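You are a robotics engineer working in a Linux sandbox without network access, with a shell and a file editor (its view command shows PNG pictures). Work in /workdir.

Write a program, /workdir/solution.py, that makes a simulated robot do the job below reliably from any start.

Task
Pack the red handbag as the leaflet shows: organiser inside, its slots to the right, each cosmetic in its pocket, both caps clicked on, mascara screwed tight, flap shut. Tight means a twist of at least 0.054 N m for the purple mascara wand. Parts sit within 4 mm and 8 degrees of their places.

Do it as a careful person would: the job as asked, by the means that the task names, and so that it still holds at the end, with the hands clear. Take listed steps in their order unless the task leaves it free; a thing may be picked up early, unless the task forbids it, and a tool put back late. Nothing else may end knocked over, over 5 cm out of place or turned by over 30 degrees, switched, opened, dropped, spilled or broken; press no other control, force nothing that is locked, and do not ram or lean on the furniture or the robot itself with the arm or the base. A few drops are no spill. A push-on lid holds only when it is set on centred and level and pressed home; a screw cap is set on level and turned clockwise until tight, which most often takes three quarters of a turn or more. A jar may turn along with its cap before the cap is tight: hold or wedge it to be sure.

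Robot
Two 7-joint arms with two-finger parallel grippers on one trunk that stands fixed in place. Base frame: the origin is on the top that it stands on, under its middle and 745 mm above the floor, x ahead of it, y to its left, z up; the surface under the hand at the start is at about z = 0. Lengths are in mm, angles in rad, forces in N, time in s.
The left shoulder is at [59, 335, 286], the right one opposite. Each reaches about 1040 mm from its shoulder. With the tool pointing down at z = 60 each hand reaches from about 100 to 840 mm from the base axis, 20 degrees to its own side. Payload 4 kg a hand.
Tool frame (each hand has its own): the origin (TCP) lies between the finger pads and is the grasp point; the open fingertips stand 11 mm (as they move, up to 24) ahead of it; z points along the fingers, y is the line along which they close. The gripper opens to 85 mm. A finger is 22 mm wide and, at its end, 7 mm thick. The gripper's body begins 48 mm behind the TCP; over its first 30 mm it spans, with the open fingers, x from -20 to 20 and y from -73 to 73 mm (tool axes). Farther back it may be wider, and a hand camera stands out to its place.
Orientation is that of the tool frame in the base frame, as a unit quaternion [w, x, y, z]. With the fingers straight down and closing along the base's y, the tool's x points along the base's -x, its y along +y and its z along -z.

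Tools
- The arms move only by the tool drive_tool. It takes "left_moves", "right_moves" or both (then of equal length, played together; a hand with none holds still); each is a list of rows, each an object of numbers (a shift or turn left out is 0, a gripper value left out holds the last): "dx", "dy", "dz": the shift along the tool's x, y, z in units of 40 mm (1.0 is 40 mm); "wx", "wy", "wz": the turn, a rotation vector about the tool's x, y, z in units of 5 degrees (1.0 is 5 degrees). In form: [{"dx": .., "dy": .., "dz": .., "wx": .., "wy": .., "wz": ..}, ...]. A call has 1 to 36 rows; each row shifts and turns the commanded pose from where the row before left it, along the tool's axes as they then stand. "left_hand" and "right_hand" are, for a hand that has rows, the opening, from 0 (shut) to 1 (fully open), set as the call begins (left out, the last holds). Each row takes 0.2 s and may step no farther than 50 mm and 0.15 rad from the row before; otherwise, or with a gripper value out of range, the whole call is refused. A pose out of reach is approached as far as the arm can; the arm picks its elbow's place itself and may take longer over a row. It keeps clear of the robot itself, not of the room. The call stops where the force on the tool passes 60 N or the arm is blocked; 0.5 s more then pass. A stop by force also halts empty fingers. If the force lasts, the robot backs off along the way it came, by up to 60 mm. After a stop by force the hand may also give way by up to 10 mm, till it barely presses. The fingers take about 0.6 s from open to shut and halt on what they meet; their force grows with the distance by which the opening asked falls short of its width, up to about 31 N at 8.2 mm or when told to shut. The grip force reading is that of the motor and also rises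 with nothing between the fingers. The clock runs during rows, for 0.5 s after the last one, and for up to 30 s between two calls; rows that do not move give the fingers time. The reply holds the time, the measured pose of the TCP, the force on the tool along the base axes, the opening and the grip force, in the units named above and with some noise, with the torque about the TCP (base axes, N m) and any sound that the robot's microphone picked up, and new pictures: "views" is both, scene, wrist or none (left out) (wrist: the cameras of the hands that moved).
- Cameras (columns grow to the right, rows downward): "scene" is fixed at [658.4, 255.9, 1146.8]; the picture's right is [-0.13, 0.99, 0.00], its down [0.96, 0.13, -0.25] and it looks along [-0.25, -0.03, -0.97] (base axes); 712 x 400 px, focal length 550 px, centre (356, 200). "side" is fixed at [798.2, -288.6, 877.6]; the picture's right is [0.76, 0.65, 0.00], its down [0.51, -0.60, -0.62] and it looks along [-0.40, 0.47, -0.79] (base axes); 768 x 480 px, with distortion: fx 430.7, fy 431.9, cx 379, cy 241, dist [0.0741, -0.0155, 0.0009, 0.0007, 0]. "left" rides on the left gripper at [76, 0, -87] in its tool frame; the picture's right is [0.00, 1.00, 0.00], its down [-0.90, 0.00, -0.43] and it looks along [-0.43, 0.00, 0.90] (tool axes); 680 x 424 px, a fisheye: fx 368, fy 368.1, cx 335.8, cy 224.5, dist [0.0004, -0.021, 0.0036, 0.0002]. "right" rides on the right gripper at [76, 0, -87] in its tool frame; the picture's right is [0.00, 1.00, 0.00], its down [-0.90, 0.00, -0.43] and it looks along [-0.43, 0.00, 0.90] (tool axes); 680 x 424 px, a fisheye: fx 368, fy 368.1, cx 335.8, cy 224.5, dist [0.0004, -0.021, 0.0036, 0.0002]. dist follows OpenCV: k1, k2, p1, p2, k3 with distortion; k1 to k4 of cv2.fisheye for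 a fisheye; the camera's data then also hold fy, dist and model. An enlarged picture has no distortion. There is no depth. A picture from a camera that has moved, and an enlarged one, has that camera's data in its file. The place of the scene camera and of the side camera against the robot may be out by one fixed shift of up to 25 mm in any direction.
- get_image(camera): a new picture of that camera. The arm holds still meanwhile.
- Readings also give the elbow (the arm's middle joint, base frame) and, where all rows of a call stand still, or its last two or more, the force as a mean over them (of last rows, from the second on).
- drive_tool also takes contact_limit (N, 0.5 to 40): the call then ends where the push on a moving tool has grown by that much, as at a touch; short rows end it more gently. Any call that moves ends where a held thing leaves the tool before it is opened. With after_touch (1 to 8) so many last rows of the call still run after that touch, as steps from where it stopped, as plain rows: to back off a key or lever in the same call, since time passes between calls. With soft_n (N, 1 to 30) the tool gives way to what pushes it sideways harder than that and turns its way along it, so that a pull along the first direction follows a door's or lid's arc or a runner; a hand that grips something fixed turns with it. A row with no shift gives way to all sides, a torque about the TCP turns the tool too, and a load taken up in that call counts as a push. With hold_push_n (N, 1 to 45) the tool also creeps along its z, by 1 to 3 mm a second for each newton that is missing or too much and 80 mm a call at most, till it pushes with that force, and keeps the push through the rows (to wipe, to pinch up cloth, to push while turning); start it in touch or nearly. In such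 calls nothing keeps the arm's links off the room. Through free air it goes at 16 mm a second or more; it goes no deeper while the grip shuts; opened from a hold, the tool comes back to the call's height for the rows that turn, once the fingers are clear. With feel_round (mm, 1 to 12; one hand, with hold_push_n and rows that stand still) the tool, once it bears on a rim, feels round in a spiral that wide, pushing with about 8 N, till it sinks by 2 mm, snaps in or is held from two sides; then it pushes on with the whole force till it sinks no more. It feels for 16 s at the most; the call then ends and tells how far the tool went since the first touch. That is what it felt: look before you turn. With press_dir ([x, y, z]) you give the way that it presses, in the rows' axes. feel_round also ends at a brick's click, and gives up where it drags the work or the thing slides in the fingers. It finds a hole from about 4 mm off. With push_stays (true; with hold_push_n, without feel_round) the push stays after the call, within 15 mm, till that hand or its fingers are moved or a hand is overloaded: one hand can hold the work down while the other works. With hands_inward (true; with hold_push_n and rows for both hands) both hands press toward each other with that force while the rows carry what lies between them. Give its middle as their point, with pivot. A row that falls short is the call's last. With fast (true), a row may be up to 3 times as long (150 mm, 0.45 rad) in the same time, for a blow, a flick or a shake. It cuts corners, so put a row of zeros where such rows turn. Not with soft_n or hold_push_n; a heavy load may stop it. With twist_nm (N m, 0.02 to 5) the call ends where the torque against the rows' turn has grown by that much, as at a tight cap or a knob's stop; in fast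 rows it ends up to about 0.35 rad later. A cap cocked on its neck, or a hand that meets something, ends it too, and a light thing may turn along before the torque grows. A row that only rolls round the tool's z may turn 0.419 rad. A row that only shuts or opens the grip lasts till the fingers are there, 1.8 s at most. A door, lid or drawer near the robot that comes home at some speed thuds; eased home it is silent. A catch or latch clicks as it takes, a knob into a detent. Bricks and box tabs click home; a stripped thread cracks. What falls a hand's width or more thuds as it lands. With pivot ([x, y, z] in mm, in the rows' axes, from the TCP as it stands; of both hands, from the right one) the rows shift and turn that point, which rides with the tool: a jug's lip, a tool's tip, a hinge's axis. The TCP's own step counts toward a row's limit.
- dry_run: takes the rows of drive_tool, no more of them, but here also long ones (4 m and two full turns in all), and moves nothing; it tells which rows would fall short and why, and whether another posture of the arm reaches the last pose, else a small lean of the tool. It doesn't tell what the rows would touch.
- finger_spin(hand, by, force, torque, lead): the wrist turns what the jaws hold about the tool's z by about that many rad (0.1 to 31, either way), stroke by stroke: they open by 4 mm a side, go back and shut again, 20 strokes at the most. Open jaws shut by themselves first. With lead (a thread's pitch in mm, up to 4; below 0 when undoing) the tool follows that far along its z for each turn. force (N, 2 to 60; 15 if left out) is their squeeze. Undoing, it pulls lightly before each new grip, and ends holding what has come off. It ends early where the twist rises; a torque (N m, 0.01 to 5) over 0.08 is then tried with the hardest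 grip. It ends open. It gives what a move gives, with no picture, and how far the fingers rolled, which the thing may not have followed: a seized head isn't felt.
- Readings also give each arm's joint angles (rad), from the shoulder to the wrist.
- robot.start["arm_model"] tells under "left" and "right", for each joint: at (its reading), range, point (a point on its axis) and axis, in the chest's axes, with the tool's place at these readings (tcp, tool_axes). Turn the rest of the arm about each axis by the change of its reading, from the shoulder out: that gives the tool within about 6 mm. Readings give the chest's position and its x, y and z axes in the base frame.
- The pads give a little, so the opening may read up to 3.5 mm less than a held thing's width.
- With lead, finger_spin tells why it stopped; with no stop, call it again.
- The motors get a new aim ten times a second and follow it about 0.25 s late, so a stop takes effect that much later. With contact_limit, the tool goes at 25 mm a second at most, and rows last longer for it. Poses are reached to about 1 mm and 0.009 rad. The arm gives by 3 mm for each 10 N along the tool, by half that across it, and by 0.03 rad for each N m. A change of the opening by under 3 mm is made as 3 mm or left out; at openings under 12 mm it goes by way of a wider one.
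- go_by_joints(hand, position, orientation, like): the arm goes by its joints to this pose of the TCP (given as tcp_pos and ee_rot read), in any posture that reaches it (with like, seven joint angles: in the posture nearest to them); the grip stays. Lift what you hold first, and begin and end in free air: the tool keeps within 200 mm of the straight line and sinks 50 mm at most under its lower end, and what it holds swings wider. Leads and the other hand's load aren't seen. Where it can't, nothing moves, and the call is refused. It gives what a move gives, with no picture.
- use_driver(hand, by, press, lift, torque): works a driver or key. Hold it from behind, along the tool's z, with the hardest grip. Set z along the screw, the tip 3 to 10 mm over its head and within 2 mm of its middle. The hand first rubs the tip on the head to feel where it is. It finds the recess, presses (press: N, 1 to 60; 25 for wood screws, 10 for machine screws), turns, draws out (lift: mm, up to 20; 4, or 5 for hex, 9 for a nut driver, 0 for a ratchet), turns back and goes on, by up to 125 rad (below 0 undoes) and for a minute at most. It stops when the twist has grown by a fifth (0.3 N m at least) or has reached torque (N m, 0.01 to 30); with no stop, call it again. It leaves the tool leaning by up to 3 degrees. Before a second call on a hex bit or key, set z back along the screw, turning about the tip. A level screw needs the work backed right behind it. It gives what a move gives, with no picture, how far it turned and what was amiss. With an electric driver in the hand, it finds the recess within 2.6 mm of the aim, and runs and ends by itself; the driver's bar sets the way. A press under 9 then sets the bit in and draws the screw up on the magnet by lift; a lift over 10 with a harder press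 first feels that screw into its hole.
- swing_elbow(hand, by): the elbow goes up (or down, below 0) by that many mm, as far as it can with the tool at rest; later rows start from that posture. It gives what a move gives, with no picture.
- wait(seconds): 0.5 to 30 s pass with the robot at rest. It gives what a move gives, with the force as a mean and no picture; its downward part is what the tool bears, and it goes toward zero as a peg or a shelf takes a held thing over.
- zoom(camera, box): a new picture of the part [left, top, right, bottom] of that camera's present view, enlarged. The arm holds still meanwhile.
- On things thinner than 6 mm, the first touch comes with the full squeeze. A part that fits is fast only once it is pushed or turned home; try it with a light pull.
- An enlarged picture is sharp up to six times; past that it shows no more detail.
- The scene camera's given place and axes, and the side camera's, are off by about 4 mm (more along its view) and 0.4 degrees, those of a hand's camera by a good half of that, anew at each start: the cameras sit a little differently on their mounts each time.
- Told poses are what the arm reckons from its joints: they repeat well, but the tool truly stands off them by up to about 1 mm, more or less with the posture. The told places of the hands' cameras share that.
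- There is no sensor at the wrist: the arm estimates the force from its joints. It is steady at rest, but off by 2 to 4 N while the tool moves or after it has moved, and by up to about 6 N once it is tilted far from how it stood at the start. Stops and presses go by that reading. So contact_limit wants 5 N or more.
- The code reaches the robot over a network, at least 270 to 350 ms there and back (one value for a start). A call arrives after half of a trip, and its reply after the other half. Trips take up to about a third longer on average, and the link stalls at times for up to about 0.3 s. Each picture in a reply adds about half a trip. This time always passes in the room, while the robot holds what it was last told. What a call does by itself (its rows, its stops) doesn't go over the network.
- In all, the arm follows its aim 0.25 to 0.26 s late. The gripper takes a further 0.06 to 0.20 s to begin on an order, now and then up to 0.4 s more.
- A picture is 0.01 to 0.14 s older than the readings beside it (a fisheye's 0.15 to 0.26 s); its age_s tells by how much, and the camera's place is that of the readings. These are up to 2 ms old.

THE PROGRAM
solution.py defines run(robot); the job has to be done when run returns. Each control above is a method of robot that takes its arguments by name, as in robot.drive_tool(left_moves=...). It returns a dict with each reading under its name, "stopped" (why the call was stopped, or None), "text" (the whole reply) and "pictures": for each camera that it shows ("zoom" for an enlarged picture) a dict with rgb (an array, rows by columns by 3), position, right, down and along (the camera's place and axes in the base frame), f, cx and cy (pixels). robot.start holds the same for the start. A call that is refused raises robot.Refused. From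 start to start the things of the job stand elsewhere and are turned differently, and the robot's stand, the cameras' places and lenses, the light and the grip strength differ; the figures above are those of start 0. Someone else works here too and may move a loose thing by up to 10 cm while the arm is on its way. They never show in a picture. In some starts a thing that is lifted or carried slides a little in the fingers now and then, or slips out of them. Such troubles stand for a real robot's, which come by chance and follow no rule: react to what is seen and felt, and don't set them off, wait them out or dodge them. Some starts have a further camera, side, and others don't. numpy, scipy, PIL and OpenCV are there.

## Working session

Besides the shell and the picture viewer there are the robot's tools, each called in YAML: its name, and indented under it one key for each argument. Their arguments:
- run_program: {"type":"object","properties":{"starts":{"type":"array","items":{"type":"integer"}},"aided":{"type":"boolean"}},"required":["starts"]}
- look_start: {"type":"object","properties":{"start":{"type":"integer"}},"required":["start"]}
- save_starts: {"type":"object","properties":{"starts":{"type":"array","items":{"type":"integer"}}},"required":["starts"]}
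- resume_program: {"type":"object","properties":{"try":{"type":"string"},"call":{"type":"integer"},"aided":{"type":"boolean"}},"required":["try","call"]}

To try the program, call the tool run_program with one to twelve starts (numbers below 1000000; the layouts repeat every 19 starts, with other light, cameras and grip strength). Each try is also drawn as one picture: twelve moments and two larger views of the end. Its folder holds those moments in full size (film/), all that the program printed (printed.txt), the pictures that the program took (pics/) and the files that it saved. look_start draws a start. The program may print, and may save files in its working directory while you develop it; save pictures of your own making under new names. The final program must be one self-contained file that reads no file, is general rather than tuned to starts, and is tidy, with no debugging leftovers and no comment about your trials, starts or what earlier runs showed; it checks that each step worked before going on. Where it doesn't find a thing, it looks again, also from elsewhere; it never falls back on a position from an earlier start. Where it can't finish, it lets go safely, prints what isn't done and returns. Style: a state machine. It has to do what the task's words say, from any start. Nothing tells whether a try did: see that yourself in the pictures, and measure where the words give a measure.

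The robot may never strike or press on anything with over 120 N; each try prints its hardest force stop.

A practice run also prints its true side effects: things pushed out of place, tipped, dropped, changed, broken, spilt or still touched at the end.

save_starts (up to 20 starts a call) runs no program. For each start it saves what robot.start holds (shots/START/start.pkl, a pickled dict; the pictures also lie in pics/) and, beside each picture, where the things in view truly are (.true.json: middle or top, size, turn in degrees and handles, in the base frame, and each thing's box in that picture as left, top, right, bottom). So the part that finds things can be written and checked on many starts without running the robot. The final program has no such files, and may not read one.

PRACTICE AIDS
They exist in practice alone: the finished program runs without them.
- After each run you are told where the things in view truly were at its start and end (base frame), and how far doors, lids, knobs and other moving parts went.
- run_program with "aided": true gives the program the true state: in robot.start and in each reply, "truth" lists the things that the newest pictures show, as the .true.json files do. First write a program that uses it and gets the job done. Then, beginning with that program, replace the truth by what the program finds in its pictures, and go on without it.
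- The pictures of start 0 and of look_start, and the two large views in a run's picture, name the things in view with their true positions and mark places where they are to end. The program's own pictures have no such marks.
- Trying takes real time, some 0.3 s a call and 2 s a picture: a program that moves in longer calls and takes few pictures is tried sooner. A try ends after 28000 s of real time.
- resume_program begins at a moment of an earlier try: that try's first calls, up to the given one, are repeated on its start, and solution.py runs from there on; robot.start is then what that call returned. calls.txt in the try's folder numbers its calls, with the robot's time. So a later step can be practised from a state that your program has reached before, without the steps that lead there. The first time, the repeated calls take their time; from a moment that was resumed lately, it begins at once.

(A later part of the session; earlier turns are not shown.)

```bash
cd /workdir; cat src/e_hands.py
```

```text
# ---------------------------------------------------------------- hands

PARKS = {"left": Place.hand([285, 600, 400], 0.8), "right": Place.hand([300, -420, 380], -0.3)}
CRUISE, FREE_AIR, BERTH, WIDE, TOUCH = 150.0, 400.0, 25.0, 85.0, 6.0


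class Hand(Arm):
    """An arm with its camera and its load, which keeps clear of what is known to be on the table."""

    def __init__(self, robot, side, world):
        super().__init__(robot, side)
        picture = robot.start["pictures"][side]
        self.world, self.camera = world, Camera(picture)
        self.lens = self.pose.inverse() @ Place(picture["position"], np.transpose([picture[k] for k in CAMERA_AXES]))
        self.thing, self.hold, self.width, self.parked = None, None, 0.0, False

    def call(self, name, **arguments):
        super().call(name, **arguments)
        if self.thing:
            self.world.places[self.thing] = self.pose @ self.hold
            if self.opening < self.width - 3.0:
                thing, self.thing = self.thing, None
                raise Trouble(f"the {thing.name} slipped out of the fingers")

    def view(self, picture):
        return View(picture, self.camera, [(hand_shape(round(self.opening), False), self.pose)])

    def look(self):
        view = self.view(self.ask("get_image", camera=self.side)["pictures"][self.side])
        self.world.balance(view)
        return view

    def zoom(self, *groups, margin=14):
        """An enlarged picture of these groups of points."""
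        lens = self.pose @ self.lens
        whole = View({**self.camera.picture, "position": lens.origin, **dict(zip(CAMERA_AXES, lens.axes.T))}, self.camera)
        pixels = whole.project(np.concatenate(groups))
        low, high = np.maximum(pixels.min(0) - margin, 0), np.minimum(pixels.max(0) + margin, [whole.width, whole.height])
        if (high - low).min() < 2 * margin:
            return self.look()
        return self.view(self.ask("zoom", camera=self.side, box=[*low.tolist(), *high.tolist()])["pictures"]["zoom"])

    def bulk(self, *openings):
        """Points on the hand at these openings and on its load, in the tool's frame."""
        points = [hand_shape(round(opening)).skin for opening in openings if opening is not None]
        return np.concatenate(points + [self.hold.out(self.thing.skin)] if self.thing else points)

    def room(self, points, *poses):
        return self.world.room(points, poses, [self.thing])

    def cleared(self, pose, opening):
        """The pose, raised until the hand is well clear of everything."""
        while self.room(self.bulk(opening), pose) < 12.0 and pose.origin[2] < 450:
            pose = pose.shifted(15.0 * UP)
        return pose

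    def may_reach(self, pose):
        """The other hand is parked whenever this one moves, and is given a wide berth."""
        clear = all(apart(pose.origin, park.origin) > 200.0 for side, park in PARKS.items() if side != self.side)
        return clear and super().may_reach(pose)

    def can_visit(self, pose):
        return self.reaches(pose, pose.raised_to(max(pose.origin[2], CRUISE + 45.0)))

    def vantage(self, eye, point, psi):
        """A pose, turned to about psi, that has the camera at eye and the point in the clear part of its picture."""
        for turn in sorted(np.radians(np.arange(-180, 180, 15)), key=abs):
            for lean in (0.3, 0.0, 0.55):
                pose = Place.hand(eye, psi + turn, lean).nudged(np.r_[-self.lens.origin, 0, 0, 0])
                x, y, z = (pose @ self.lens).within(point)
                if abs(x) < 0.7 * z and -0.42 * z < y < 0.15 * z and self.may_reach(pose):
                    if self.room(self.bulk(WIDE), pose, pose.shifted(40 * UP)) > 20.0 and self.can_visit(pose):
                        return pose
        return None

    def move(self, *goals, **options):
        if not self.go(*goals, **options):
            raise Trouble(f"the {self.side} hand was held up on its way")

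    def aloft(self, pose):
        """The pose, raised as far toward the free air as the arm may take it."""
        higher = [pose.raised_to(z) for z in np.arange(FREE_AIR, pose.origin[2], -30.0)]
        return next(filter(self.reaches, higher), pose)

    def ascent(self, pose, points):
        """The corners of a way into the free air that is clear for these points: up, then out or in as need be."""
        top, outward = self.aloft(pose), heading(self.radial(pose.origin))
        for by in (0.0, 50.0, -50.0, 100.0, -100.0, 150.0, -150.0, 220.0, -220.0, -300.0):
            high = top.raised_to(max(top.origin[2], FREE_AIR)).shifted(by * outward)
            if self.reaches(high) and self.world.room(points, [top, high], [self.thing, self.world.trunk]) > 5.0:
                return [top, high]
        raise Trouble(f"the {self.side} hand has no way up into the free air")

    def route(self, goal, points):
        """The corners of the lowest way across to over the goal that is clear for these points on the hand."""
        best = (np.inf, None)
        for floor in np.arange(CRUISE + 15.0, 350.0, 30.0):
            ends = [pose.shifted(max(0.0, floor - pose.out(points)[:, 2].min()) * UP) for pose in (self.pose, goal)]
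            corners = [pose.shifted(max(0.0, floor - pose.out(points)[:, 2].min()) * UP) for pose in self.swing(*ends)]
            corners = ends[:1] + corners + ends[1:]
            swept = np.concatenate([pose.out(points) for pose in ends[:1] + between(corners, 15.0)])
            crowding = sum(BERTH - room for room in self.world.clearances(swept, [self.thing, self.world.trunk], BERTH))
            best = min(best, (crowding + floor / 100, corners), key=lambda entry: entry[0])
            if crowding < 0.5:
                break
        return best[1]

    def hop(self, goal, opening=None):
        """Get to a goal that rows can't reach, by the joints and through the free air."""
        up, down = (self.ascent(pose, self.bulk(self.opening, opening)) for pose in (self.pose, goal))
        self.go(*up)
        if self.pose.origin[2] < FREE_AIR - 60.0:
            raise Trouble(f"the {self.side} hand does not get up into the free air")
        try:
            self.jump(down[1])
        except Refusal:  # An upper arm that has rolled over can only be righted where it stands upright.
            near = Place.hand(at_height(self.shoulder + 310.0 * heading(self.radial(self.pose.origin)), FREE_AIR), self.pose.psi)
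            self.move(near)
            self.jump(near)
            self.jump(down[1])
        self.move(down[0], goal, opening=opening)

    def draw_in(self, top):
        """Go up nearer to the shoulder, where the arm can't go straight up to this pose."""
        inward = -70.0 * heading(self.radial(top.origin))
        way = [self.pose, self.pose.shifted(inward), top.shifted(inward)]
        if self.world.room(self.bulk(self.opening), way, [self.thing, self.world.trunk]) < 1.0:
            raise Trouble(f"the {self.side} hand has no room to rise")
        self.move(*way[1:])

    def travel(self, goal, opening=None):
        """Go up, across and down to the goal."""
        points = self.bulk(self.opening, opening)
        first, *corners = self.route(goal, points)
        while self.off(first) > 3.0 and self.falls_short(self.go(first)):
            self.draw_in(first)
            first, *corners = self.route(goal, points)
        self.parked, way = False, between([self.pose] + corners)
        if self.prepare(way)[1] or self.falls_short(self.follow(way, opening=opening)):
            self.hop(corners[-1], opening)
        self.raise_elbow(150.0)
        if self.off(goal) > 3.0 and self.falls_short(self.go(goal)):
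            self.hop(goal)

    def falls_short(self, arrived):
        """Whether the last move ended out of the arm's reach; one that was stopped is a trouble."""
        if not arrived and self.reading["stopped"]:
            raise Trouble(f"the {self.side} hand was stopped on its way")
        return not arrived

    def withdraw(self):
        """Let go of what isn't carried, and get out and up from wherever the hand is."""
        if self.lift > TOUCH:
            self.ease()
        if not self.thing and self.read("gripper_force") > 5.0 and self.opening > 2.0:
            self.grip(self.opening + 6.0)
        lowest = self.pose.out(self.bulk(self.opening))[:, 2].min()
        if lowest < CRUISE:
            out = self.pose if self.thing else self.pose.backed(40.0)
            self.go(out, out.raised_to(max(out.origin[2], self.pose.origin[2] + CRUISE - lowest)), step=25.0)

    def park(self):
        if not self.parked:
            self.travel(PARKS[self.side])
            self.raise_elbow()
            self.parked = True
            if self.sag() > 80.0:
                with suppress(Refusal):
                    self.hop(PARKS[self.side])

    def feel(self, goal, step=4.0):
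        """Move to the goal, but stop at a touch; tell how far short of it the hand ended."""
        self.go(goal, step=step, contact_limit=TOUCH)
        return float(np.linalg.norm(self.pose.origin - goal.origin))

    def take(self, thing, width):
        """Shut the jaws on the thing."""
        if not width - 4.5 < self.grip(0.0) < width + 2.5:
            self.grip(width + 10.0)
            raise Trouble(f"the {thing.name} is not between the fingers")
        self.thing, self.width = thing, self.opening
        self.hold = self.pose.inverse() @ self.world.places[thing]

    def release(self, spare):
        self.thing = None
        self.grip(self.width + spare)

    def put_down(self):
        """Lower the load, if there is one, until it touches, and let go."""
        if self.thing:
            self.feel(self.pose.shifted(-(self.pose.out(self.bulk(self.opening))[:, 2].min() + 4.0) * UP), 3.0)
            self.release(12.0)

    def check_hold(self, view):
        """Find where the load now sits between the pads; a slide or a tilt has to fit clearly better than none."""
        thing, pads, held = self.thing, self.pose.backed(7.0 - tip_reach(self.width)), self.pose @ self.hold
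        patches, best = self.world.patches([view], thing, held), (0.3, held)
        for slide, tilt in ((0, 0), (4, 0), (9, 0), (15, 0), (-5, 0), (-11, 0), (0, -0.1), (0, 0.1), (0, -0.28), (0, 0.28)):
            guess = pads.nudged([0, 0, slide, 0, tilt, 0]) @ pads.inverse() @ held
            spread = [0.5 if slide else 1.2, 1.2, 3.0 if slide else 0.4, 0.01, 0.08 if tilt else 0.012, 0.01]
            place, share = self.world.fit([view], thing, guess, pads, spread, (3.0, 1.5, 1.0, 0.6))
            score = (share + self.world.agreement(patches, place, 0.0)) / 2 - 0.08 * bool(slide) - 0.14 * bool(tilt)
            best = max(best, (score, place), key=lambda entry: entry[0])
        self.hold, self.world.places[thing] = self.pose.inverse() @ best[1], best[1]

    def roll(self, angle, step=0.33, **options):
        """Turn clockwise about the fingers; tell whether nothing stopped that."""
        rows = int(np.ceil(abs(angle) / step)) or 1
        return self.drive([[0, 0, 0, 0, 0, angle / rows]] * rows + [np.zeros(6)], **options)

    def rewind(self, stroke):
        """Roll to where a stroke of this angle begins that lies in the middle of the wrist's range."""
        self.roll(self.sign * self.read("joint angles")[6] - stroke / 2)

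    def bear(self, force):
        """Push along the fingers with this force."""
        self.drive([np.zeros(6)] * 6, hold_push_n=force)

    def ease(self):
        """Take the push off."""
        self.drive([np.r_[(0.32 * max(self.lift, 0.0) + 1.0) * UP @ self.pose.axes, 0, 0, 0], np.zeros(6), np.zeros(6)])


# ---------------------------------------------------------------- grasps

class Grasp:
    """A way to hold a thing: the hand's pose, the width between the pads and how awkward it is."""

    def __init__(self, pose, width, cost, direct=False):
        self.pose, self.width, self.cost, self.direct = pose, width, cost, direct
        self.thing = self.source = self.hand = self.opening = self.way_out = self.landing = None


def alike(pose, other, angle):
    """Whether two poses are turned alike, within this angle."""
    return bool((pose.axes * other.axes).sum(0).min() > np.cos(angle))


def can_stand(thing, hold):
    """Whether the thing can be stood on the board out of this hold."""
    return thing is not WAND and hold.axis[2] <= 0.0


def standing_grasps(thing, place, psi):
    """From above, along the thing or at a lean to it; psi is the turn that the hand will have when it packs the thing."""
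    round_, hinge = isinstance(thing, Turned), np.cross(UP, place.axis) * np.sign(place.axis[2])
    askew = Place(place.out(thing.middle), rotvec(unit(hinge) * np.arcsin(np.linalg.norm(hinge))))
    yaw = (askew.inverse() @ place).yaw
    for number, (point, turn, width) in enumerate(thing.holds):
        tips = about_z(yaw) @ (np.array(point, float) - thing.middle)
        for extra in np.radians(np.arange(-180, 180, 15)) if round_ else (0.0, np.pi):
            for lean in np.radians([0, -9, 9, -18, 18, -27, 27, -36, 36, -45, 45]):
                pose = askew @ Place.hand(tips, (psi if round_ else yaw + turn) + extra, lean).backed(tip_reach(width))
                direct = upright(place) and number == 0 and lean == 0 and (round_ or extra == 0)
                yield Grasp(pose, width, 0.1 * abs(extra) + (0.0 if direct else 2.0 + 0.3 * number + abs(lean)), direct)


def lying_grasps(thing, place):
    """Across its body, leaning toward its head so that it can be stood up; or, for a box or a plain tube, by its ends."""
    body, round_, axis = thing.body, isinstance(thing, Turned), bearing(place.axis)
    floor = place.out(thing.middle)[2] - thing.half[0] if round_ else place.out(thing.corners)[:, 2].min()
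    width = 2 * body.half[0 if round_ or abs(place.axes[2, 0]) < 0.5 else 1]
    for (side, sign), lean, tilt, along in product(((0.0, -1.0), (np.pi, 1.0)), np.radians([45, 36, 54, 28, 15, 0]),
                                                   np.radians([0, -10, 10, -20, 20] if round_ else [0]), (0.0, 0.5, -0.3)):
        tips = place.out((max(11.0, body.place.origin[2] - 5.0) + along * body.half[2]) * UP)
        pose = Place(tips, rotvec(tilt * place.axis) @ Place.hand(tips, axis + side, sign * lean).axes).backed(tip_reach(width))
        low = min(pose.out(hand_shape(round(w), False).skin)[:, 2].min() for w in (width, width + 8))
        deeper = min(4.0, (low - floor - 2.0) / -pose.axis[2])
        if deeper > 0.5 - 5.0 * np.tan(lean):
            yield Grasp(pose.backed(-deeper), width, 2.0 + abs(lean - np.pi / 4) + 2 * abs(tilt) + 1.2 * bool(along),
                        thing is WAND and lean > 0.7 and tilt == along == 0)
    if not round_ or len(thing.sections) == 1:
        for side, aside in product((-QUARTER, QUARTER), (0.0, -3.5, 3.5, -7.0, 7.0, -10.0, 10.0)):
            tips = at_height(place.out(thing.middle), floor + 3.0) + aside * heading(axis + side)
            yield Grasp(Place.hand(tips, axis + side).backed(tip_reach(thing.length)), thing.length, 2.5 + 0.009 * aside**2)


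class Planner:
    """Chooses how a thing is taken up and, where it can't be packed from that grasp, where it is set down first."""

    HOVER, DETOUR = 70.0, 2.5

    def __init__(self, world, hands):
        self.world, self.hands = world, hands
        self.failures, self.missed, self.cleared = [], [], []

    def wariness(self, grasp, hand):
        """What it adds to a grasp's cost that grasps like it have failed."""
        return sum(0.5 * alike(other.pose, grasp.pose, 0.2) + 0.4 * (abs(other.pose.axes[:, 1] @ grasp.pose.axes[:, 1]) > 0.98)
                   for other in self.failures if other.hand is hand and other.width == grasp.width)

    def plan(self, thing, place, limit=np.inf, to_pack=True):
        """The least awkward grasp that works, or None."""
        psi = self.world.places[BAG].yaw + thing.holds[0][1]
        options = list(product(lying_grasps(thing, place) if lying(place) else standing_grasps(thing, place, psi), self.hands))
        costs = [grasp.cost + (hand is not self.hands[0]) * (1.0 + 2.0 * grasp.direct) + self.wariness(grasp, hand)
                 for grasp, hand in options]
        best = None
        for number in np.argsort(costs):
            if costs[number] >= limit:
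                break
            grasp, hand = options[number]
            grasp = Grasp(grasp.pose, grasp.width, costs[number], to_pack and grasp.direct and hand is self.hands[0])
            if self.work_out(grasp, hand, thing, place, limit):
                best, limit = grasp, grasp.cost
        return best

    def unblock(self, thing, packed):
        """A grasp that takes one of the thing's loose neighbours away to make room, or None."""
        places = self.world.places
        gaps = {other: apart(place.out(other.middle), places[thing].out(thing.middle))
                for other, place in self.world.others([thing, *packed, *self.cleared]) if other in (*POCKETS, *SEATS)}
        for other in sorted(gaps, key=gaps.get):
            grasp = gaps[other] < 120.0 and self.plan(other, places[other], to_pack=False)
            if grasp:
                self.cleared.append(other)
                return grasp
        return None

    def sweep(self, thing, place):
        """A hand and the path of its shut fingers that push the thing along the board to where it can be grasped, or None.

        The thing may graze the bag on its way, and nothing else.
        """
        world, axis = self.world, bearing(place.axis) if lying(place) else place.yaw
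        angles = sorted(world.places[BAG].yaw + np.radians(np.arange(0, 360, 30)), key=lambda a: abs(np.sin(2 * (a - axis))))
        for length, angle in product((45.0, 90.0, 140.0), angles):
            slide = [place.shifted(3.0 * UP + along * heading(angle)) for along in (5.0, length + 15.0)]
            if (world.inside_board(slide[1].out(thing.middle)) > 10.0 and world.room(thing.skin, slide, [thing, BAG]) > 1.0
                    and world.room((thing.skin + 2 * thing.middle) / 3, slide, [thing]) > 0.0):
                pusher = next(self.pushers(thing, place, angle, length), None)
                if pusher and self.plan(thing, place.shifted(length * heading(angle))):
                    return pusher
        return None

    def pushers(self, thing, place, angle, length):
        """The hands and paths that push the thing this way and this far."""
        skin, floor, way = hand_shape(0).skin, place.out(thing.skin)[:, 2].min(), heading(angle)
        for aside, lean, turn in product((0.0, -6.0, 6.0), (0.0, 0.3, -0.3, 0.55, -0.55, 0.8, -0.8), (1, 3, 0, 2)):
            tips = at_height(place.out(thing.body.place.origin), floor + 3.0 + 11.0 * abs(np.sin(lean)))
            start = Place.hand(tips + aside * np.cross(UP, way), angle + turn * QUARTER, lean).backed(tip_reach(0.0))
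            while thing.distance(place.within(start.out(skin))).min() < 3.0:
                start = start.shifted(-2.0 * way)
            end, clear = (start.shifted((length + extra) * way) for extra in (3.0, -2.0))
            path = [start.backed(self.HOVER), start, end, clear, clear.backed(self.HOVER)]
            stretches = ([start, end], [start, path[0], path[0].shifted(170.0 * UP)], [*path[3:], path[4].shifted(170.0 * UP)])
            if all(self.world.room(skin, stretch, [thing], 2.0) > 1.5 for stretch in stretches):
                yield from ((hand, path) for hand in self.hands
                            if hand.reaches(start, end) and hand.can_visit(path[0]) and hand.can_visit(path[4]))

    def work_out(self, grasp, hand, thing, place, limit):
        """Fill in the grasp's details and tell whether it can be done at less than this cost."""
        pose, hover, hold = grasp.pose, grasp.pose.backed(self.HOVER), grasp.pose.inverse() @ place
        if not hand.may_reach(pose) or not (grasp.direct or can_stand(thing, hold) or grasp.cost + self.DETOUR < limit):
            return False
        way_in = [pose.backed(8.0), hover, hover.shifted(170.0 * UP)]
        rooms = {}
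        for spare in (14.0, 8.0):
            opening = min(WIDE, grasp.width + spare)
            skin = hand_shape(round(opening)).skin
            if self.world.room(skin, [pose], [thing], 2.0) > 1.0:
                rooms[opening] = min(self.world.room(skin, way_in, [thing], 8.0), spare / 2 + 1.0)
        if not rooms:
            return False
        grasp.thing, grasp.source, grasp.hand, grasp.opening = thing, place, hand, max(rooms, key=rooms.get)
        grasp.cost += 0.03 * (8.0 - rooms[grasp.opening]) ** 2 + 0.5 * max(0.0, abs(hand.twist(pose)) - 2.0)
        if rooms[grasp.opening] < 1.5 or grasp.cost >= limit:
            return False
        grasp.way_out = self.way_out(thing, grasp, hold)
        if grasp.way_out is None or not (hand.reaches(pose, grasp.way_out[-1]) and hand.can_visit(hover)):
            return False
        grasp.cost += 0.5 * (len(grasp.way_out) > 1)
        if not grasp.direct:
            grasp.landing = self.landing(hand, thing, hold, grasp.width, [np.eye(3)])
            if grasp.landing is None and not upright(place) and grasp.cost + self.DETOUR < limit:
                grasp.cost += self.DETOUR
                turns = [0.0] if lying(place) else [-QUARTER, QUARTER]
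                tilts = [rotvec(turn * pose.axes[:, 1]) @ place.axes for turn in turns]
                grasp.landing = self.landing(hand, thing, hold, grasp.width, tilts)
        return (grasp.direct or grasp.landing is not None) and grasp.cost < limit

    def way_out(self, thing, grasp, hold):
        """Poses that lead straight up with the load, or first sideways from under what overhangs it."""
        hand, load = hand_shape(round(grasp.width)).skin, hold.out(thing.skin)
        rise = CRUISE - grasp.pose.out(np.concatenate([hand, load]))[:, 2].min()
        slides = [length * heading(a * np.pi / 4) for length in (50.0, 110.0) for a in range(8)]
        for slide in [None] + slides:
            low = [] if slide is None else [grasp.pose.shifted(5.0 * UP + share * slide) for share in (0.0, 0.3, 1.0)]
            high = [([grasp.pose] + low)[-1].shifted(up * UP) for up in (15.0, rise)]
            if (self.world.room(hand, low + high, [thing], 2.0) > 1.5 and self.world.room(load, low[1:], [thing], 2.0) > 0.5
                    and self.world.room(load, high, [thing, BOARD, STAND], 2.0) > 1.5):
                return low[::2] + high[-1:]
        return None

    def spots(self, thing):
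        """A few points on the board with much room round them."""
        board = self.world.places[BOARD]
        flat = np.mgrid[-120:121:20, -340:341:20, BOARD_TOP:BOARD_TOP + 1].reshape(3, -1).T
        points, found = board.out(flat), []
        columns = points + np.outer([10, 60, 120, 190], UP)[:, None]
        rooms = [other.distance(place.within(columns)).min(0) for other, place in self.world.others([thing, BOARD])]
        rooms += [np.hypot(*(flat - rest).T[:2]) + 10.0 for rest in RESTS.values()]
        rooms = np.minimum(np.min(rooms + [(BOARD.half - np.abs(flat[:, :2])).min(1) + 20.0], 0), 90.0)
        rooms -= 0.02 * np.hypot(*(points - self.world.places[thing].origin).T[:2])
        for number in np.argsort(rooms)[::-1]:
            if len(found) < 4 and rooms[number] > 30.0 and all(apart(points[number], p) > 70.0 for p in found):
                found.append(points[number])
        return found

    def landing(self, hand, thing, hold, width, tilts):
        """A place on the board, with one of these tilts, where the hand can leave the thing nearer to being packed."""
        skin, yaw = hand_shape(round(min(WIDE, width + 14.0))).skin, self.world.places[BAG].yaw
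        if not can_stand(thing, hold) and any(tilt[2, 2] > 0.9 for tilt in tilts):
            return None
        for spot in self.spots(thing):
            places = [self.world.resting(thing, about_z(yaw + turn) @ tilt, spot, BOARD_TOP)
                      for tilt in tilts for turn in np.radians(np.arange(0, 360, 20))]
            for place in sorted(places, key=lambda p: abs(hand.twist(p @ hold.inverse()))):
                pose = place @ hold.inverse()
                around = [pose.shifted(150.0 * UP), pose.shifted(12.0 * UP), pose.backed(30.0), pose.backed(60.0)]
                if (hand.may_reach(pose) and not any(alike(pose, other, 0.5) for other in self.missed)
                        and self.world.room(skin, [pose], [thing]) > 1.0
                        and self.world.room(skin, around, [thing], 10.0) > 9.0
                        and self.world.room(thing.skin, [place.shifted(up * UP) for up in (15, 110)], [thing], 12.0) > 10.0
                        and hand.reaches(pose, around[0], around[-1])
                        and self.plan(thing, place, 1.0 if upright(place) else 4.0)):
                    return place
        return None

    def divert(self, grasp):
        """Give a grasp whose landing was not reached another one, or else the place where the thing was taken up."""
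        hand = grasp.hand
        self.missed.append(grasp.landing @ hand.hold.inverse())
        grasp.landing = self.landing(hand, grasp.thing, hand.hold, grasp.width, [grasp.landing.axes]) or grasp.source
```

```bash
cd /workdir; cat src/f_job.py
```

```text
# ---------------------------------------------------------------- the job

ORDER = (ORGANISER, PERFUME, MASCARA, LIPSTICK, PERFUME_CAP, LIPSTICK_CAP, WAND, COMPACT, CARTON, SERUM)
# Points in the board's frame from over which the board and the table round it can be seen.
LOOKOUTS = [(10, 260, 0), (70, -290, 0), (-170, -250, 0), (-190, -110, 0), (210, -60, 0), (-60, -470, 0), (210, 260, 0),
            (20, 30, 0), (-90, 400, 0), (-240, 130, 0), (-100, -680, 0)]
FOUND, TRIES = 0.55, 8
# The twists to tighten the wand to, stroke by stroke, in N m: 0.054 and a margin for the reading. The push holds its tube.
TWISTS, SCREW_PUSH = (0.14, 0.13, 0.12, 0.11, 0.1, 0.09, 0.09), 32.0


class State(Enum):
    (SURVEY, CALIBRATE, CHOOSE, FIND, GRASP, SWEEP, SET_DOWN, INSERT, PRESS, SCREW, TIGHTEN, CHECK, CENTRE, SHUT, REVIEW,
     LATCH, RECOVER, LEAVE, END) = range(19)


class Job:
    """The state machine: each state has a method of its name, which gives the next state or raises Trouble."""

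    def __init__(self, robot):
        self.robot = robot
        self.world = World([Arm(robot, side).shoulder for side in PARKS])
        self.places = self.world.places
        self.hands = [Hand(robot, side, self.world) for side in PARKS]
        self.planner = Planner(self.world, self.hands)
        self.hand, self.thing, self.plan = self.hands[0], ORGANISER, None
        self.views, self.sure, self.packed = [], set(), []
        self.calibrated = self.delivered = self.clicked = self.closed = False
        self.failed, self.troubles, self.datum = None, 0, 0.0

    def run(self):
        state = State.SURVEY
        while state is not State.END:
            try:
                state = getattr(self, state.name.lower())()
            except Trouble as trouble:
                print(f"{state.name.lower()}: {trouble}")
                if state is not State.RECOVER:
                    self.failed = state
                self.troubles += 1
                state = State.RECOVER if self.troubles < TRIES else State.LEAVE
        undone = [thing.name for thing in ORDER if thing not in self.packed] + ["flap"] * (not self.closed)
        print(f"Not done: {', '.join(undone)}." if undone else "The handbag is packed and shut.")

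    # ------------------------------------------------------------ places

    def due(self):
        """The next thing to pack."""
        return next((thing for thing in ORDER if thing not in self.packed), None)

    def seat(self, thing):
        """Where the thing belongs."""
        if thing is ORGANISER:
            return self.places[BAG].shifted(BAG_FLOOR * UP)
        if thing in POCKETS:
            return self.places[ORGANISER] @ Place([0.0, POCKETS[thing], POCKET_FLOOR])
        body, height = SEATS[thing]
        return self.seat(body).shifted(height * UP)

    @staticmethod
    def entry(thing):
        """How far over its seat the thing first meets what it goes into or onto."""
        if thing in SEATS:
            return SEATS[thing][0].length - SEATS[thing][1]
        return RIM - BAG_FLOOR if thing is ORGANISER else DECK - POCKET_FLOOR

    def place_organiser(self, place):
        self.places[ORGANISER] = place
        self.places.update({thing: self.seat(thing) for thing in self.packed if thing is not ORGANISER})

    def outline(self, thing):
        return self.places[thing].out(thing.corners)

    # ------------------------------------------------------------ looking

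    def use(self, hand):
        if hand is not self.hand:
            self.hand.park()
            self.hand = hand
        return hand

    def regard(self, point, eyes, psi=None, hands=None):
        """Bring a hand's camera to one of the eyes to see the point; gives that hand, or None."""
        for hand in hands or sorted(self.hands, key=lambda hand: hand is not self.hand):
            for eye in eyes:
                pose = hand.vantage(eye, point, hand.radial(point) + hand.twist(hand.pose) if psi is None else psi)
                if pose:
                    self.use(hand).travel(pose, None if hand.thing else WIDE)
                    return hand
        return None

    def overlook(self, point, psi=None, hands=None, height=440.0):
        """A picture from high over the point, in a list that is empty where no hand gets there."""
        asides = [0.0] + [length * heading(k * QUARTER) for length in (70.0, 150.0) for k in range(4)]
        eyes = [at_height(point, z) + aside for aside in asides for z in (height, height + 60.0)]
        hand = self.regard(at_height(point, 30.0), eyes, psi, hands)
        return [hand.look()] if hand else []

    def face(self, bag):
        """Give the work to the hand that is nearer to the bag, and take the bag to stand square to the room."""
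        if not self.calibrated:
            self.hands.sort(key=lambda hand: apart(hand.shoulder, bag.origin))
            for hand in self.hands:
                hand.front = heading(bag.yaw) * np.sign(heading(bag.yaw) @ bag.origin)

    def sight_bag(self, guesses):
        """Find the bag from over each of these places in turn."""
        self.places.pop(BAG, None)
        for guess in guesses:
            self.face(guess)
            front = self.hand.front
            views = self.overlook(guess.origin + about_z(bearing(front)) @ [15, 40, 0], bearing(front), self.hands[:1], 480.0)
            place, score = self.world.search(views, BAG, [guess] * self.calibrated)
            if score > FOUND:
                self.places[BAG] = place
                self.face(place)
                return views
        raise Trouble("the handbag is not to be seen")

    def sight_leaflet(self):
        """Keep clear of the leaflet or, if it can't be made out, of all that is behind that end of the board."""
        board = self.places[BOARD]
        behind = self.places[LEAFLET] = board @ Place([-BOARD.half[0] - 20.0, 300.0, 0.0])
        views = self.overlook(behind.out([-20.0, -20.0, 0.0]), board.yaw)
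        for view in views:
            self.places[LEAFLET] = leaflet_foot(view, behind) or behind
        return views

    def likely(self, thing, views):
        """Where the thing may well be: in the board's place for it, or in its own once it has been brought there.

        After a trouble it may also stand askew in the mouth of either, which takes two views to tell.
        """
        homes = [(self.places[BOARD] @ Place(RESTS[thing]), BOARD_TOP - RESTS[thing][2])] if thing in RESTS else []
        homes += [(self.seat(thing), self.entry(thing) * (thing in POCKETS))] if self.delivered else []
        mouths = [home.shifted(depth * UP) for home, depth in homes if depth > 0 and self.troubles and len(views) > 1]
        return [home for home, _ in homes] + list(filter(None, (self.world.askew(views, thing, mouth) for mouth in mouths)))

    def hunt(self, missing, views, points):
        """Search the views for the missing things, and look from over these points until all are found."""
        newest = len(views)
        for point in [None] + points:
            if point is not None:
                more = self.overlook(point)
                views, newest = views + more, len(more)
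            results = {}
            while missing and newest:
                for thing in missing:
                    results[thing] = results.get(thing) or self.world.search(views, thing, self.likely(thing, views), newest)
                best = max(results, key=lambda thing: results[thing][1])
                if results[best][1] < FOUND:
                    break
                self.places[best] = results[best][0]
                missing.remove(best)
                results = {thing: result for thing, result in results.items() if thing.colour != best.colour}
            if not missing:
                break

    def inspect(self, thing):
        """Make sure of a loose thing's place and posture from two sides."""
        place = self.places[thing]
        middle, views = place.out(thing.middle), []
        upper = np.maximum(self.outline(thing), [-np.inf, -np.inf, middle[2] + 0.4 * np.ptp(self.outline(thing)[:, 2])])
        axis = bearing(place.axis) if lying(place) else self.hand.radial(middle) + QUARTER
        for side in (axis, axis + np.pi):
            eyes = [middle + distance * (np.sin(slope) * heading(side + aside) + np.cos(slope) * UP)
                    for slope in (0.6, 0.35) for aside in (0.0, -0.45, 0.45, -0.9, 0.9) for distance in (290.0, 400.0)]
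            eyes = [eye for eye in eyes if self.world.visible(eye, upper, [thing]).mean() > 0.7]
            hand = self.regard(middle, eyes)
            if hand:
                views.append(hand.zoom(middle + (thing.radius + 35.0) * np.r_[np.eye(3), -np.eye(3)]))
        place, score = self.world.search(views, thing, self.likely(thing, views) + [place])
        if views and score < FOUND:
            del self.places[thing]
            raise Trouble(f"the {thing.name} is not where it seemed to be")
        if views:
            self.places[thing] = self.world.oriented(views, thing, self.world.refit(views, thing, place)[0])

    def settle_board(self, views):
        """Correct the board's place by the things that stand in its places, and theirs by the board's."""
        board, shifts = self.places[BOARD], []
        for thing, view in ((thing, view) for thing in self.sure for view in views):
            rest = board @ Place(RESTS[thing])
            place, share = self.world.refit([view], thing, self.world.centred(view, thing, rest))
            if share > 0.5:
                shifts.append(place.origin - rest.origin)
        if len(shifts) > 2:
            board = self.places[BOARD] = board.shifted(np.median(shifts, 0))
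        self.places.update({thing: board @ Place(RESTS[thing]) for thing in self.sure | {STAND}})

    def confirm(self, view, thing, least_share=0.2):
        """Refine the thing's place from a close picture."""
        place, share = self.world.refit([view], thing, self.places[thing], (6.0, 3.0, 1.5, 0.7))
        if share < least_share or share < 0.7 and self.world.borne_out([view], thing, place) < 0.45:
            raise Trouble(f"the {thing.name} is no longer where it was")
        if thing is ORGANISER:
            self.place_organiser(place)
        self.places[thing] = place

    # ------------------------------------------------------------ states that look

    def survey(self):
        """Find the bag, the board and every thing, first where the board has a place for it."""
        guesses = []
        for hand in self.hands:
            hand.park()
        for name in {"scene", "side"} & set(self.robot.start["pictures"]):
            picture = self.hand.ask("get_image", camera=name)["pictures"][name]
            guesses.append(self.world.search([View(picture, Camera(picture))], BAG))
        guesses = [place for place, score in sorted(guesses, key=lambda guess: -guess[1]) if score > 0.3]
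        self.views = self.sight_bag(guesses + [Place([380.0, y, 0.0]) for y in (300.0, 0.0, -300.0)])
        board = self.places[BOARD] = self.places[BAG] @ Place([-10.0, 0.0, 0.0])
        for point in board.out(LOOKOUTS[:2]):
            self.views += self.overlook(point, board.yaw)
        board = self.places[BOARD] = self.world.refit(self.views, BOARD, board, (8.0, 4.0, 2.0, 1.0))[0]
        self.places.update({thing: board @ Place(rest) for thing, rest in RESTS.items()})
        self.views += self.sight_leaflet()
        self.sure = {thing for thing in ORDER[1:] if self.world.borne_out(self.views, thing, self.places[thing]) > 0.45}
        missing = [thing for thing in ORDER if thing not in self.sure]
        for thing in missing:
            self.places.pop(thing, None)
        self.hunt(missing, self.views, list(board.out(LOOKOUTS[2:])))
        return State.CALIBRATE if ORGANISER in self.places else State.FIND

    def calibrate(self):
        """Learn how the working hand's camera sits on its mount, from three sides of the organiser."""
        hand, place, views = self.use(self.hands[0]), self.places[ORGANISER], []
        for twist in (1.3, 0.0, -1.3):
            psi = hand.radial(place.origin) + twist
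            hand.travel(hand.cleared(Place.hand(place.origin + 208.0 * UP - 40.0 * heading(psi), psi), WIDE), WIDE)
            views.append(hand.zoom(place.out(ORGANISER.corners), margin=25))
            if self.world.borne_out(views[-1:], ORGANISER, place, 15.0) < 0.6:
                raise Trouble("the organiser is no longer where it was")
        place = self.world.oriented(views + self.views, ORGANISER, self.world.search(views[1:2], ORGANISER, [place])[0])
        place, share = self.world.refit(views, ORGANISER, place, (6.0, 4.0, 2.0, 1.0, 0.6), [3.0] * 3 + [0.006] * 3)
        if share < 0.6:
            hand.camera.mount[:] = 0.0
            raise Trouble("the pictures of the organiser do not agree")
        self.places[ORGANISER], self.calibrated = place, True
        views = [view for view in self.views if view.camera is hand.camera]
        for thing in (BAG, BOARD):
            self.places[thing] = self.world.refit(views, thing, self.places[thing], (5.0, 2.5, 1.2))[0]
        self.settle_board(views)
        self.sure.add(ORGANISER)
        return State.CHOOSE

    def choose(self):
        self.failed, self.troubles, self.planner = None, 0, Planner(self.world, self.hands)
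        self.hands[0].sounds.clear()
        self.thing, self.delivered = self.due(), False
        if self.thing is None:
            return State.SHUT
        return State.GRASP if self.thing in self.sure else State.FIND

    def find(self):
        """Find the thing anew: near where it was, then all over the table."""
        thing, board = self.thing, self.places[BOARD]
        if self.failed is not None or thing not in self.places:
            last = self.places.pop(thing, self.hand.pose).origin
            points = sorted(board.out(LOOKOUTS), key=lambda point: apart(point, last))
            homes = [place.origin for place in self.likely(thing, []) if apart(place.origin, last) > 100.0]
            self.hunt([thing], [], [last] + homes + points)
        if thing not in self.places:
            raise Trouble(f"the {thing.name} is not to be seen")
        if not self.calibrated:
            return State.CALIBRATE
        seat, place = self.seat(thing), self.places[thing]
        if upright(place) and np.linalg.norm(place.origin - seat.origin) < (12.0 if thing is ORGANISER else 5.0):
            return self.after_insertion()
        self.inspect(thing)
        self.sure.add(thing)
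        return State.GRASP

    def check(self):
        """See that the thing sits in its place, or feel for its top where the picture leaves a doubt."""
        thing, hand = self.thing, self.use(self.hands[0])
        seat = self.seat(thing)
        self.places[thing] = seat
        if thing is not ORGANISER:
            hand.travel(hand.cleared(Place.hand(at_height(seat.origin, 215.0), seat.yaw + thing.holds[0][1]), WIDE), WIDE)
            view = hand.zoom(self.outline(ORGANISER), self.outline(thing))
< truncated lines 282-313 >
...ve(pose.backed(30.0), step=5.0, contact_limit=2.5 * TOUCH)
        if hand.feel(pose) > 2.5:
            raise Trouble(f"the fingers met something on their way to the {thing.name}")
        hand.take(thing, plan.width)
        hand.move(*[correction @ pose for pose in plan.way_out], step=20.0)
        return State.INSERT if plan.direct else State.SET_DOWN

    def sweep(self):
        """Push a thing that the hands can't get round into the open."""
        thing, self.failed = self.thing, State.SWEEP
        pusher = self.planner.sweep(thing, self.places[thing])
        if pusher is None:
            raise Trouble(f"the {thing.name} can't be pushed into the open")
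        hand, (above, start, end, *away) = self.use(pusher[0]), pusher[1]
        hand.travel(above, 0.0)
        if hand.feel(start) > 2.5 or hand.feel(end) > 2.5:
            raise Trouble(f"the fingers met something beside the {thing.name}")
        hand.move(*away, step=20.0)
        self.places[thing] = self.places[thing].shifted(end.origin - start.origin)
        return State.FIND

    def set_down(self):
        """Leave the thing on a free part of the board, from where it can be taken up better."""
        thing, hand, landing = self.thing, self.hand, self.plan.landing
        hand.travel(landing.shifted(35.0 * UP) @ hand.hold.inverse())
        hand.check_hold(hand.zoom(self.outline(thing), margin=40))
        hand.move(landing.shifted(12.0 * UP) @ hand.hold.inverse(), step=15.0)
        hand.feel(landing.shifted(-4.0 * UP) @ hand.hold.inverse(), 2.0)
        hand.release(12.0)
        self.places[thing] = landing
        hand.go(hand.pose.backed(60.0), step=20.0)
        return State.GRASP

    def over(self, target, height):
        """The hand's pose that has its load this high over the target."""
        hand, goal = self.hand, target.shifted(height * UP)
        if isinstance(hand.thing, Turned):
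            turn = target.yaw + hand.thing.holds[0][1] - (goal @ hand.hold.inverse()).psi
            goal = Place(goal.origin, about_z(turn) @ goal.axes)
        return goal @ hand.hold.inverse()

    def line_up(self):
        """Bring the load down to just over its place, with an eye on both; gives that place."""
        thing, hand, entry = self.thing, self.hand, self.entry(self.thing)
        if thing is ORGANISER:
            hand.travel(hand.cleared(self.over(self.seat(thing) @ Place([-60.0, 0.0, 0.0]), 147.0), hand.opening))
            view = hand.zoom(self.outline(thing), self.places[BAG].out(BAG.rim[0]))
            hand.check_hold(view)
            self.confirm(view, BAG)
            hand.move(hand.pose.shifted(self.places[BAG].axes @ [60.0, 0.0, 0.0]))
            return self.seat(thing)
        hand.travel(self.over(self.seat(thing), CRUISE - self.seat(thing).origin[2]))
        view = hand.zoom(self.outline(thing), self.outline(ORGANISER))
        hand.check_hold(view)
        if abs(hand.pose.axis[2]) > 0.9:  # Leaning fingers hide the organiser.
            self.confirm(view, ORGANISER)
        hand.move(self.over(self.seat(thing), entry + 20.0), step=20.0)
        target = self.seat(thing)
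        view = hand.zoom(self.outline(thing), target.out(np.array([[-35, -45, 25], [35, 45, 25], [35, -45, 25], [-35, 45, 25]])))
        hand.check_hold(view)
        place, share = self.world.refit([view], ORGANISER, self.places[ORGANISER], (2.0, 1.0, 0.6))
        if share > 0.4:
            self.place_organiser(place)
        return self.seat(thing)

    def insert(self):
        """Lower the organiser into the bag, a part into its pocket, or a cap or the wand onto its body."""
        thing, hand, entry = self.thing, self.hand, self.entry(self.thing)
        self.delivered = True
        target = self.line_up()
        hand.sounds.clear()
        for gap in (10.0, 3.0):
            hand.move(self.over(target, entry + gap), step=10.0)
        goal = self.over(target, -3.0)
        lowest = (100.0 if thing is COMPACT else 94.0) + tip_reach(hand.width)
        goal = goal.raised_to(max(goal.origin[2], lowest))
        deep_enough = max(goal.origin[2] + 3.0, self.over(target, entry - 10.0 if thing in POCKETS else 10.0).origin[2])
        hand.feel(goal, 3.0)
        if hand.pose.origin[2] > deep_enough:
            if thing is not ORGANISER:
                hand.drive([np.zeros(6)] * 3, hold_push_n=8.0, feel_round=3.0, press_dir=(-UP @ hand.pose.axes).tolist())
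            hand.ease()
            hand.feel(hand.pose.raised_to(goal.origin[2]), 3.0)
        if hand.pose.origin[2] > deep_enough:
            raise Trouble(f"the {thing.name} does not go in")
        hand.release(20.0 if thing is ORGANISER else 4.5)
        self.places[thing] = target
        hand.move(hand.pose.raised_to(CRUISE + 25.0), step=20.0)
        return self.after_insertion()

    def after_insertion(self):
        return State.SCREW if self.thing is WAND else State.PRESS if self.thing in SEATS else State.CHECK

    def tips_at(self, thing, height, opening=0.0):
        """The hand as it is turned, upright, with its fingertips this high over the top of the seated thing."""
        top = (self.places[thing] if thing is ORGANISER else self.seat(thing)).out(thing.length * UP)
        return Place.hand(top + (self.datum + height + tip_reach(opening)) * UP, self.hand.pose.psi)

    def proud(self, thing):
        """How far the shut fingertips are over where the top of the seated thing should be."""
        return self.hand.pose.origin[2] - self.tips_at(thing, 0.0).origin[2]

    def touch_top(self, thing, least=-1.9, most=7.0):
        """Set the shut fingertips on the thing's top, which has to stand proud by an amount in this range."""
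        self.hand.move(self.tips_at(thing, 9.0), step=15.0)
        self.hand.feel(self.tips_at(thing, least - 1.2), 2.0)
        if not least < self.proud(thing) < most:
            self.delivered &= thing is not self.thing or self.proud(thing) > least
            raise Trouble(f"the top of the {thing.name} is not felt where it should be")

    def gauge(self):
        """Learn on the top of the organiser's tab by how much the hand's told height is off; ends over the thing."""
        hand, self.datum = self.use(self.hands[0]), 0.0
        seat = self.seat(self.thing)
        above = [Place.hand(at_height(place.origin, CRUISE + 25.0), seat.yaw + self.thing.holds[0][1])
                 for place in (self.places[ORGANISER], seat)]
        hand.travel(above[0])
        hand.grip(0.0)
        self.touch_top(ORGANISER, -7.0)
        self.datum = self.proud(ORGANISER)
        hand.move(*above, step=25.0)
        return hand

    def press(self):
        """Press a cap home with the fingertips until it clicks."""
        thing, hand = self.thing, self.gauge()
        self.touch_top(thing)
        hand.bear(18.0)
        if not hand.heard("snap", "click"):
            hand.bear(30.0)
        home = self.proud(thing) < (2.0 if hand.heard("snap", "click") else 0.5)
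        hand.withdraw()
        if not home:
            raise Trouble(f"the {thing.name} has not clicked on")
        return State.CHECK

    def screw(self):
        """Run the wand down between the pads."""
        hand, stroke = self.gauge(), 4.6
        hand.grip(24.0)
        for _ in range(5):
            hand.rewind(stroke)
            for height in (-7.0, -9.0):
                hand.move(self.tips_at(WAND, height, 16.0), step=15.0)
            if abs(hand.grip(0.0) - WAND.holds[0][2]) > 3.5:
                self.delivered = hand.opening > 2.0
                raise Trouble("the wand is not between the fingers")
            hand.bear(8.0)
            hand.roll(stroke, hold_push_n=8.0)
            hand.ease()
            hand.grip(24.0)
            hand.move(self.tips_at(WAND, -6.0, 16.0), step=10.0)
        return State.TIGHTEN

    def tighten(self):
        """Turn the wand by its top, under a push that keeps the tube from turning, until it has twice borne the twist."""
        hand, stroke, borne = self.hand, 2.4, 0
        hand.move(self.tips_at(WAND, 14.0), step=15.0)
        hand.grip(0.0)
        for twist in TWISTS:
            hand.rewind(stroke)
            self.touch_top(WAND)
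            down = self.proud(WAND) < 1.8
            hand.bear(SCREW_PUSH)
            borne += not hand.roll(stroke, 0.2, hold_push_n=SCREW_PUSH, twist_nm=twist) and down
            hand.ease()
            hand.move(self.tips_at(WAND, 14.0), step=15.0)
            if borne == 2:
                return State.CHECK
        raise Trouble("the wand does not come tight")

    def centre(self):
        """Measure the organiser against the bag, and shift it by its tab until it sits in the middle."""
        hand, near_enough = self.use(self.hands[0]), 2.4 if self.failed is State.CENTRE else 1.7
        for _ in range(4):
            bag = self.places[BAG]
            hand.travel(hand.cleared(Place.hand(bag.out([-35.0, 0.0, 250.0]), bag.yaw, 0.25), WIDE), WIDE)
            view = hand.zoom(bag.out(BAG.rim[0]), self.outline(ORGANISER))
            self.confirm(view, BAG)
            self.confirm(view, ORGANISER, 0.3)
            place, seat = self.places[ORGANISER], self.seat(ORGANISER)
            if np.linalg.norm(place.out(ORGANISER.corners) - seat.out(ORGANISER.corners), axis=1).max() < near_enough:
                self.packed += [ORGANISER] * (ORGANISER not in self.packed)
                return State.CHOOSE if self.thing else State.SHUT
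            tab = Place.hand([0.0, 0.0, ORGANISER.length - 8.0 + tip_reach(8.0)], 0.0)
            hand.travel((place @ tab).backed(25.0), 17.0)
            if hand.feel(place @ tab, 3.0) > 2.0 or abs(hand.grip(0.0) - ORGANISER.holds[0][2]) > 3.5:
                raise Trouble("the organiser's tab is not between the fingers")
            hand.move(seat @ place.inverse() @ hand.pose, step=1.0)
            hand.grip(15.0)
            self.place_organiser(seat)
        raise Trouble("the organiser does not stay in the middle of the bag")

    @staticmethod
    def flap_path(aside):
        """The hand's poses, in the bag's frame, that lever the flap up by its lip and tip it over its hinge."""
        path = []
        for angle in np.radians(np.arange(176, 73, -2)):
            along, down = FLAP_LONG + 11.0 * abs(np.cos(angle)), np.interp(np.degrees(angle), [55, 90, 172], [62, 44, 26])
            path.append(Place.hand(HINGE + rotvec([0, -angle, 0]) @ [along, aside, -down], 0.0).backed(tip_reach(50.0)))
        return [path[0].backed(90.0), path[0].backed(55.0)] + path

    def flap_ways(self):
        """The hands and paths that can shut the flap, those with ample room behind it first."""
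        ways = []
        for hand, aside in product(self.hands, (0.0, -45.0, 45.0, -70.0, 70.0, -90.0, 90.0)):
            path = [self.places[BAG] @ pose for pose in self.flap_path(aside)]
            room = self.world.room(hand_shape(50).skin, path[:3], [BAG], 14.0)
            if room > 2.0 and hand.reaches(*path[::9], path[2]):
                ways.append((room, hand, path))
        return [way[1:] for way in sorted(ways, key=lambda way: -way[0])]

    def shut(self):
        ways = self.flap_ways()
        if not ways:
            raise Trouble("no hand can get behind the flap")
        hand, path = ways[self.troubles // 2 % len(ways)]
        self.use(hand).travel(path[0], 50.0)
        hand.move(path[1])
        if hand.feel(path[2], 5.0) > 3.0:
            raise Trouble("the fingers met something behind the flap")
        hand.sounds.clear()
        hand.follow(path[3:], rest=8)
        hand.go(hand.aloft(hand.pose))
        self.clicked = hand.heard("click")
        return State.REVIEW

    def review(self):
        """See that the flap is down."""
        views = self.overlook(self.places[BAG].origin, self.places[BAG].yaw)
        bag = self.places.pop(BAG)
        down = self.world.borne_out(views, SHUT_BAG, bag, 10.0) > max(0.6, self.world.borne_out(views, BAG, bag, 10.0))
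        self.places[BAG] = bag
        if not down:
            raise Trouble("the flap is not down")
        return State.LATCH

    def latch(self):
        """Unless the catch was heard to take, press the flap and feel that it is home."""
        if not self.clicked:
            top = self.places[BAG] @ Place.hand([25.0, 0.0, HINGE[2] + 2.5 + tip_reach(0.0) + self.datum], 0.0)
            hand = self.use(self.hands[0])
            hand.travel(top.backed(45.0), 0.0)
            hand.sounds.clear()
            hand.feel(top.backed(-5.0), 3.0)
            hand.bear(15.0)
            home = hand.heard("click") or abs(hand.pose.origin[2] - top.origin[2]) < 2.5
            hand.withdraw()
            if not home:
                raise Trouble("the flap has not caught")
        self.closed = True
        return State.LEAVE

    # ------------------------------------------------------------ ways out

    def recover(self):
        """Get clear, look at the bag again, and go back to the state that fits what is now held and known."""
        hand = self.hand
        hand.withdraw()
        if self.failed in (State.SURVEY, State.LATCH):
            return self.failed
        if self.failed is State.SHUT:
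            return State.REVIEW
        if self.failed is State.GRASP and self.plan:
            self.planner.failures.append(self.plan)
        if self.failed in (State.INSERT, State.PRESS, State.SCREW, State.TIGHTEN, State.CHECK, State.CENTRE, State.REVIEW):
            bag = self.places[BAG]
            try:
                views = self.sight_bag([bag, self.places[BOARD]])
            finally:
                self.places.setdefault(BAG, bag)
            if ORGANISER in self.packed:
                guess = self.places[BAG] @ bag.inverse() @ self.places[ORGANISER]
                self.place_organiser(guess)
                self.place_organiser(self.world.refit(views, ORGANISER, guess, (8.0, 4.0, 2.0, 1.0))[0])
        if hand.thing and self.failed is State.SET_DOWN:
            self.planner.divert(self.plan)
        if hand.thing:
            return State.INSERT if self.plan.direct else State.SET_DOWN
        return State.CENTRE if self.thing is None or self.failed is State.CENTRE and self.thing in self.packed else State.FIND

    def carry_aside(self):
        hand = self.hand
        for spot in self.planner.spots(hand.thing)[:1] if hand.thing else ():
            landing = self.world.resting(hand.thing, self.places[hand.thing].axes, spot, BOARD_TOP)
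            hand.travel(landing.shifted(20.0 * UP) @ hand.hold.inverse())

    def leave(self):
        """Put down what is still held, and take the hand away, as far as each can be done."""
        for step in (self.hand.withdraw, self.carry_aside, self.hand.put_down, self.hand.withdraw, self.hand.park):
            try:
                step()
            except Trouble as trouble:
                print(f"leave: {trouble}")
        return State.END


def run(robot):
    Job(robot).run()
```

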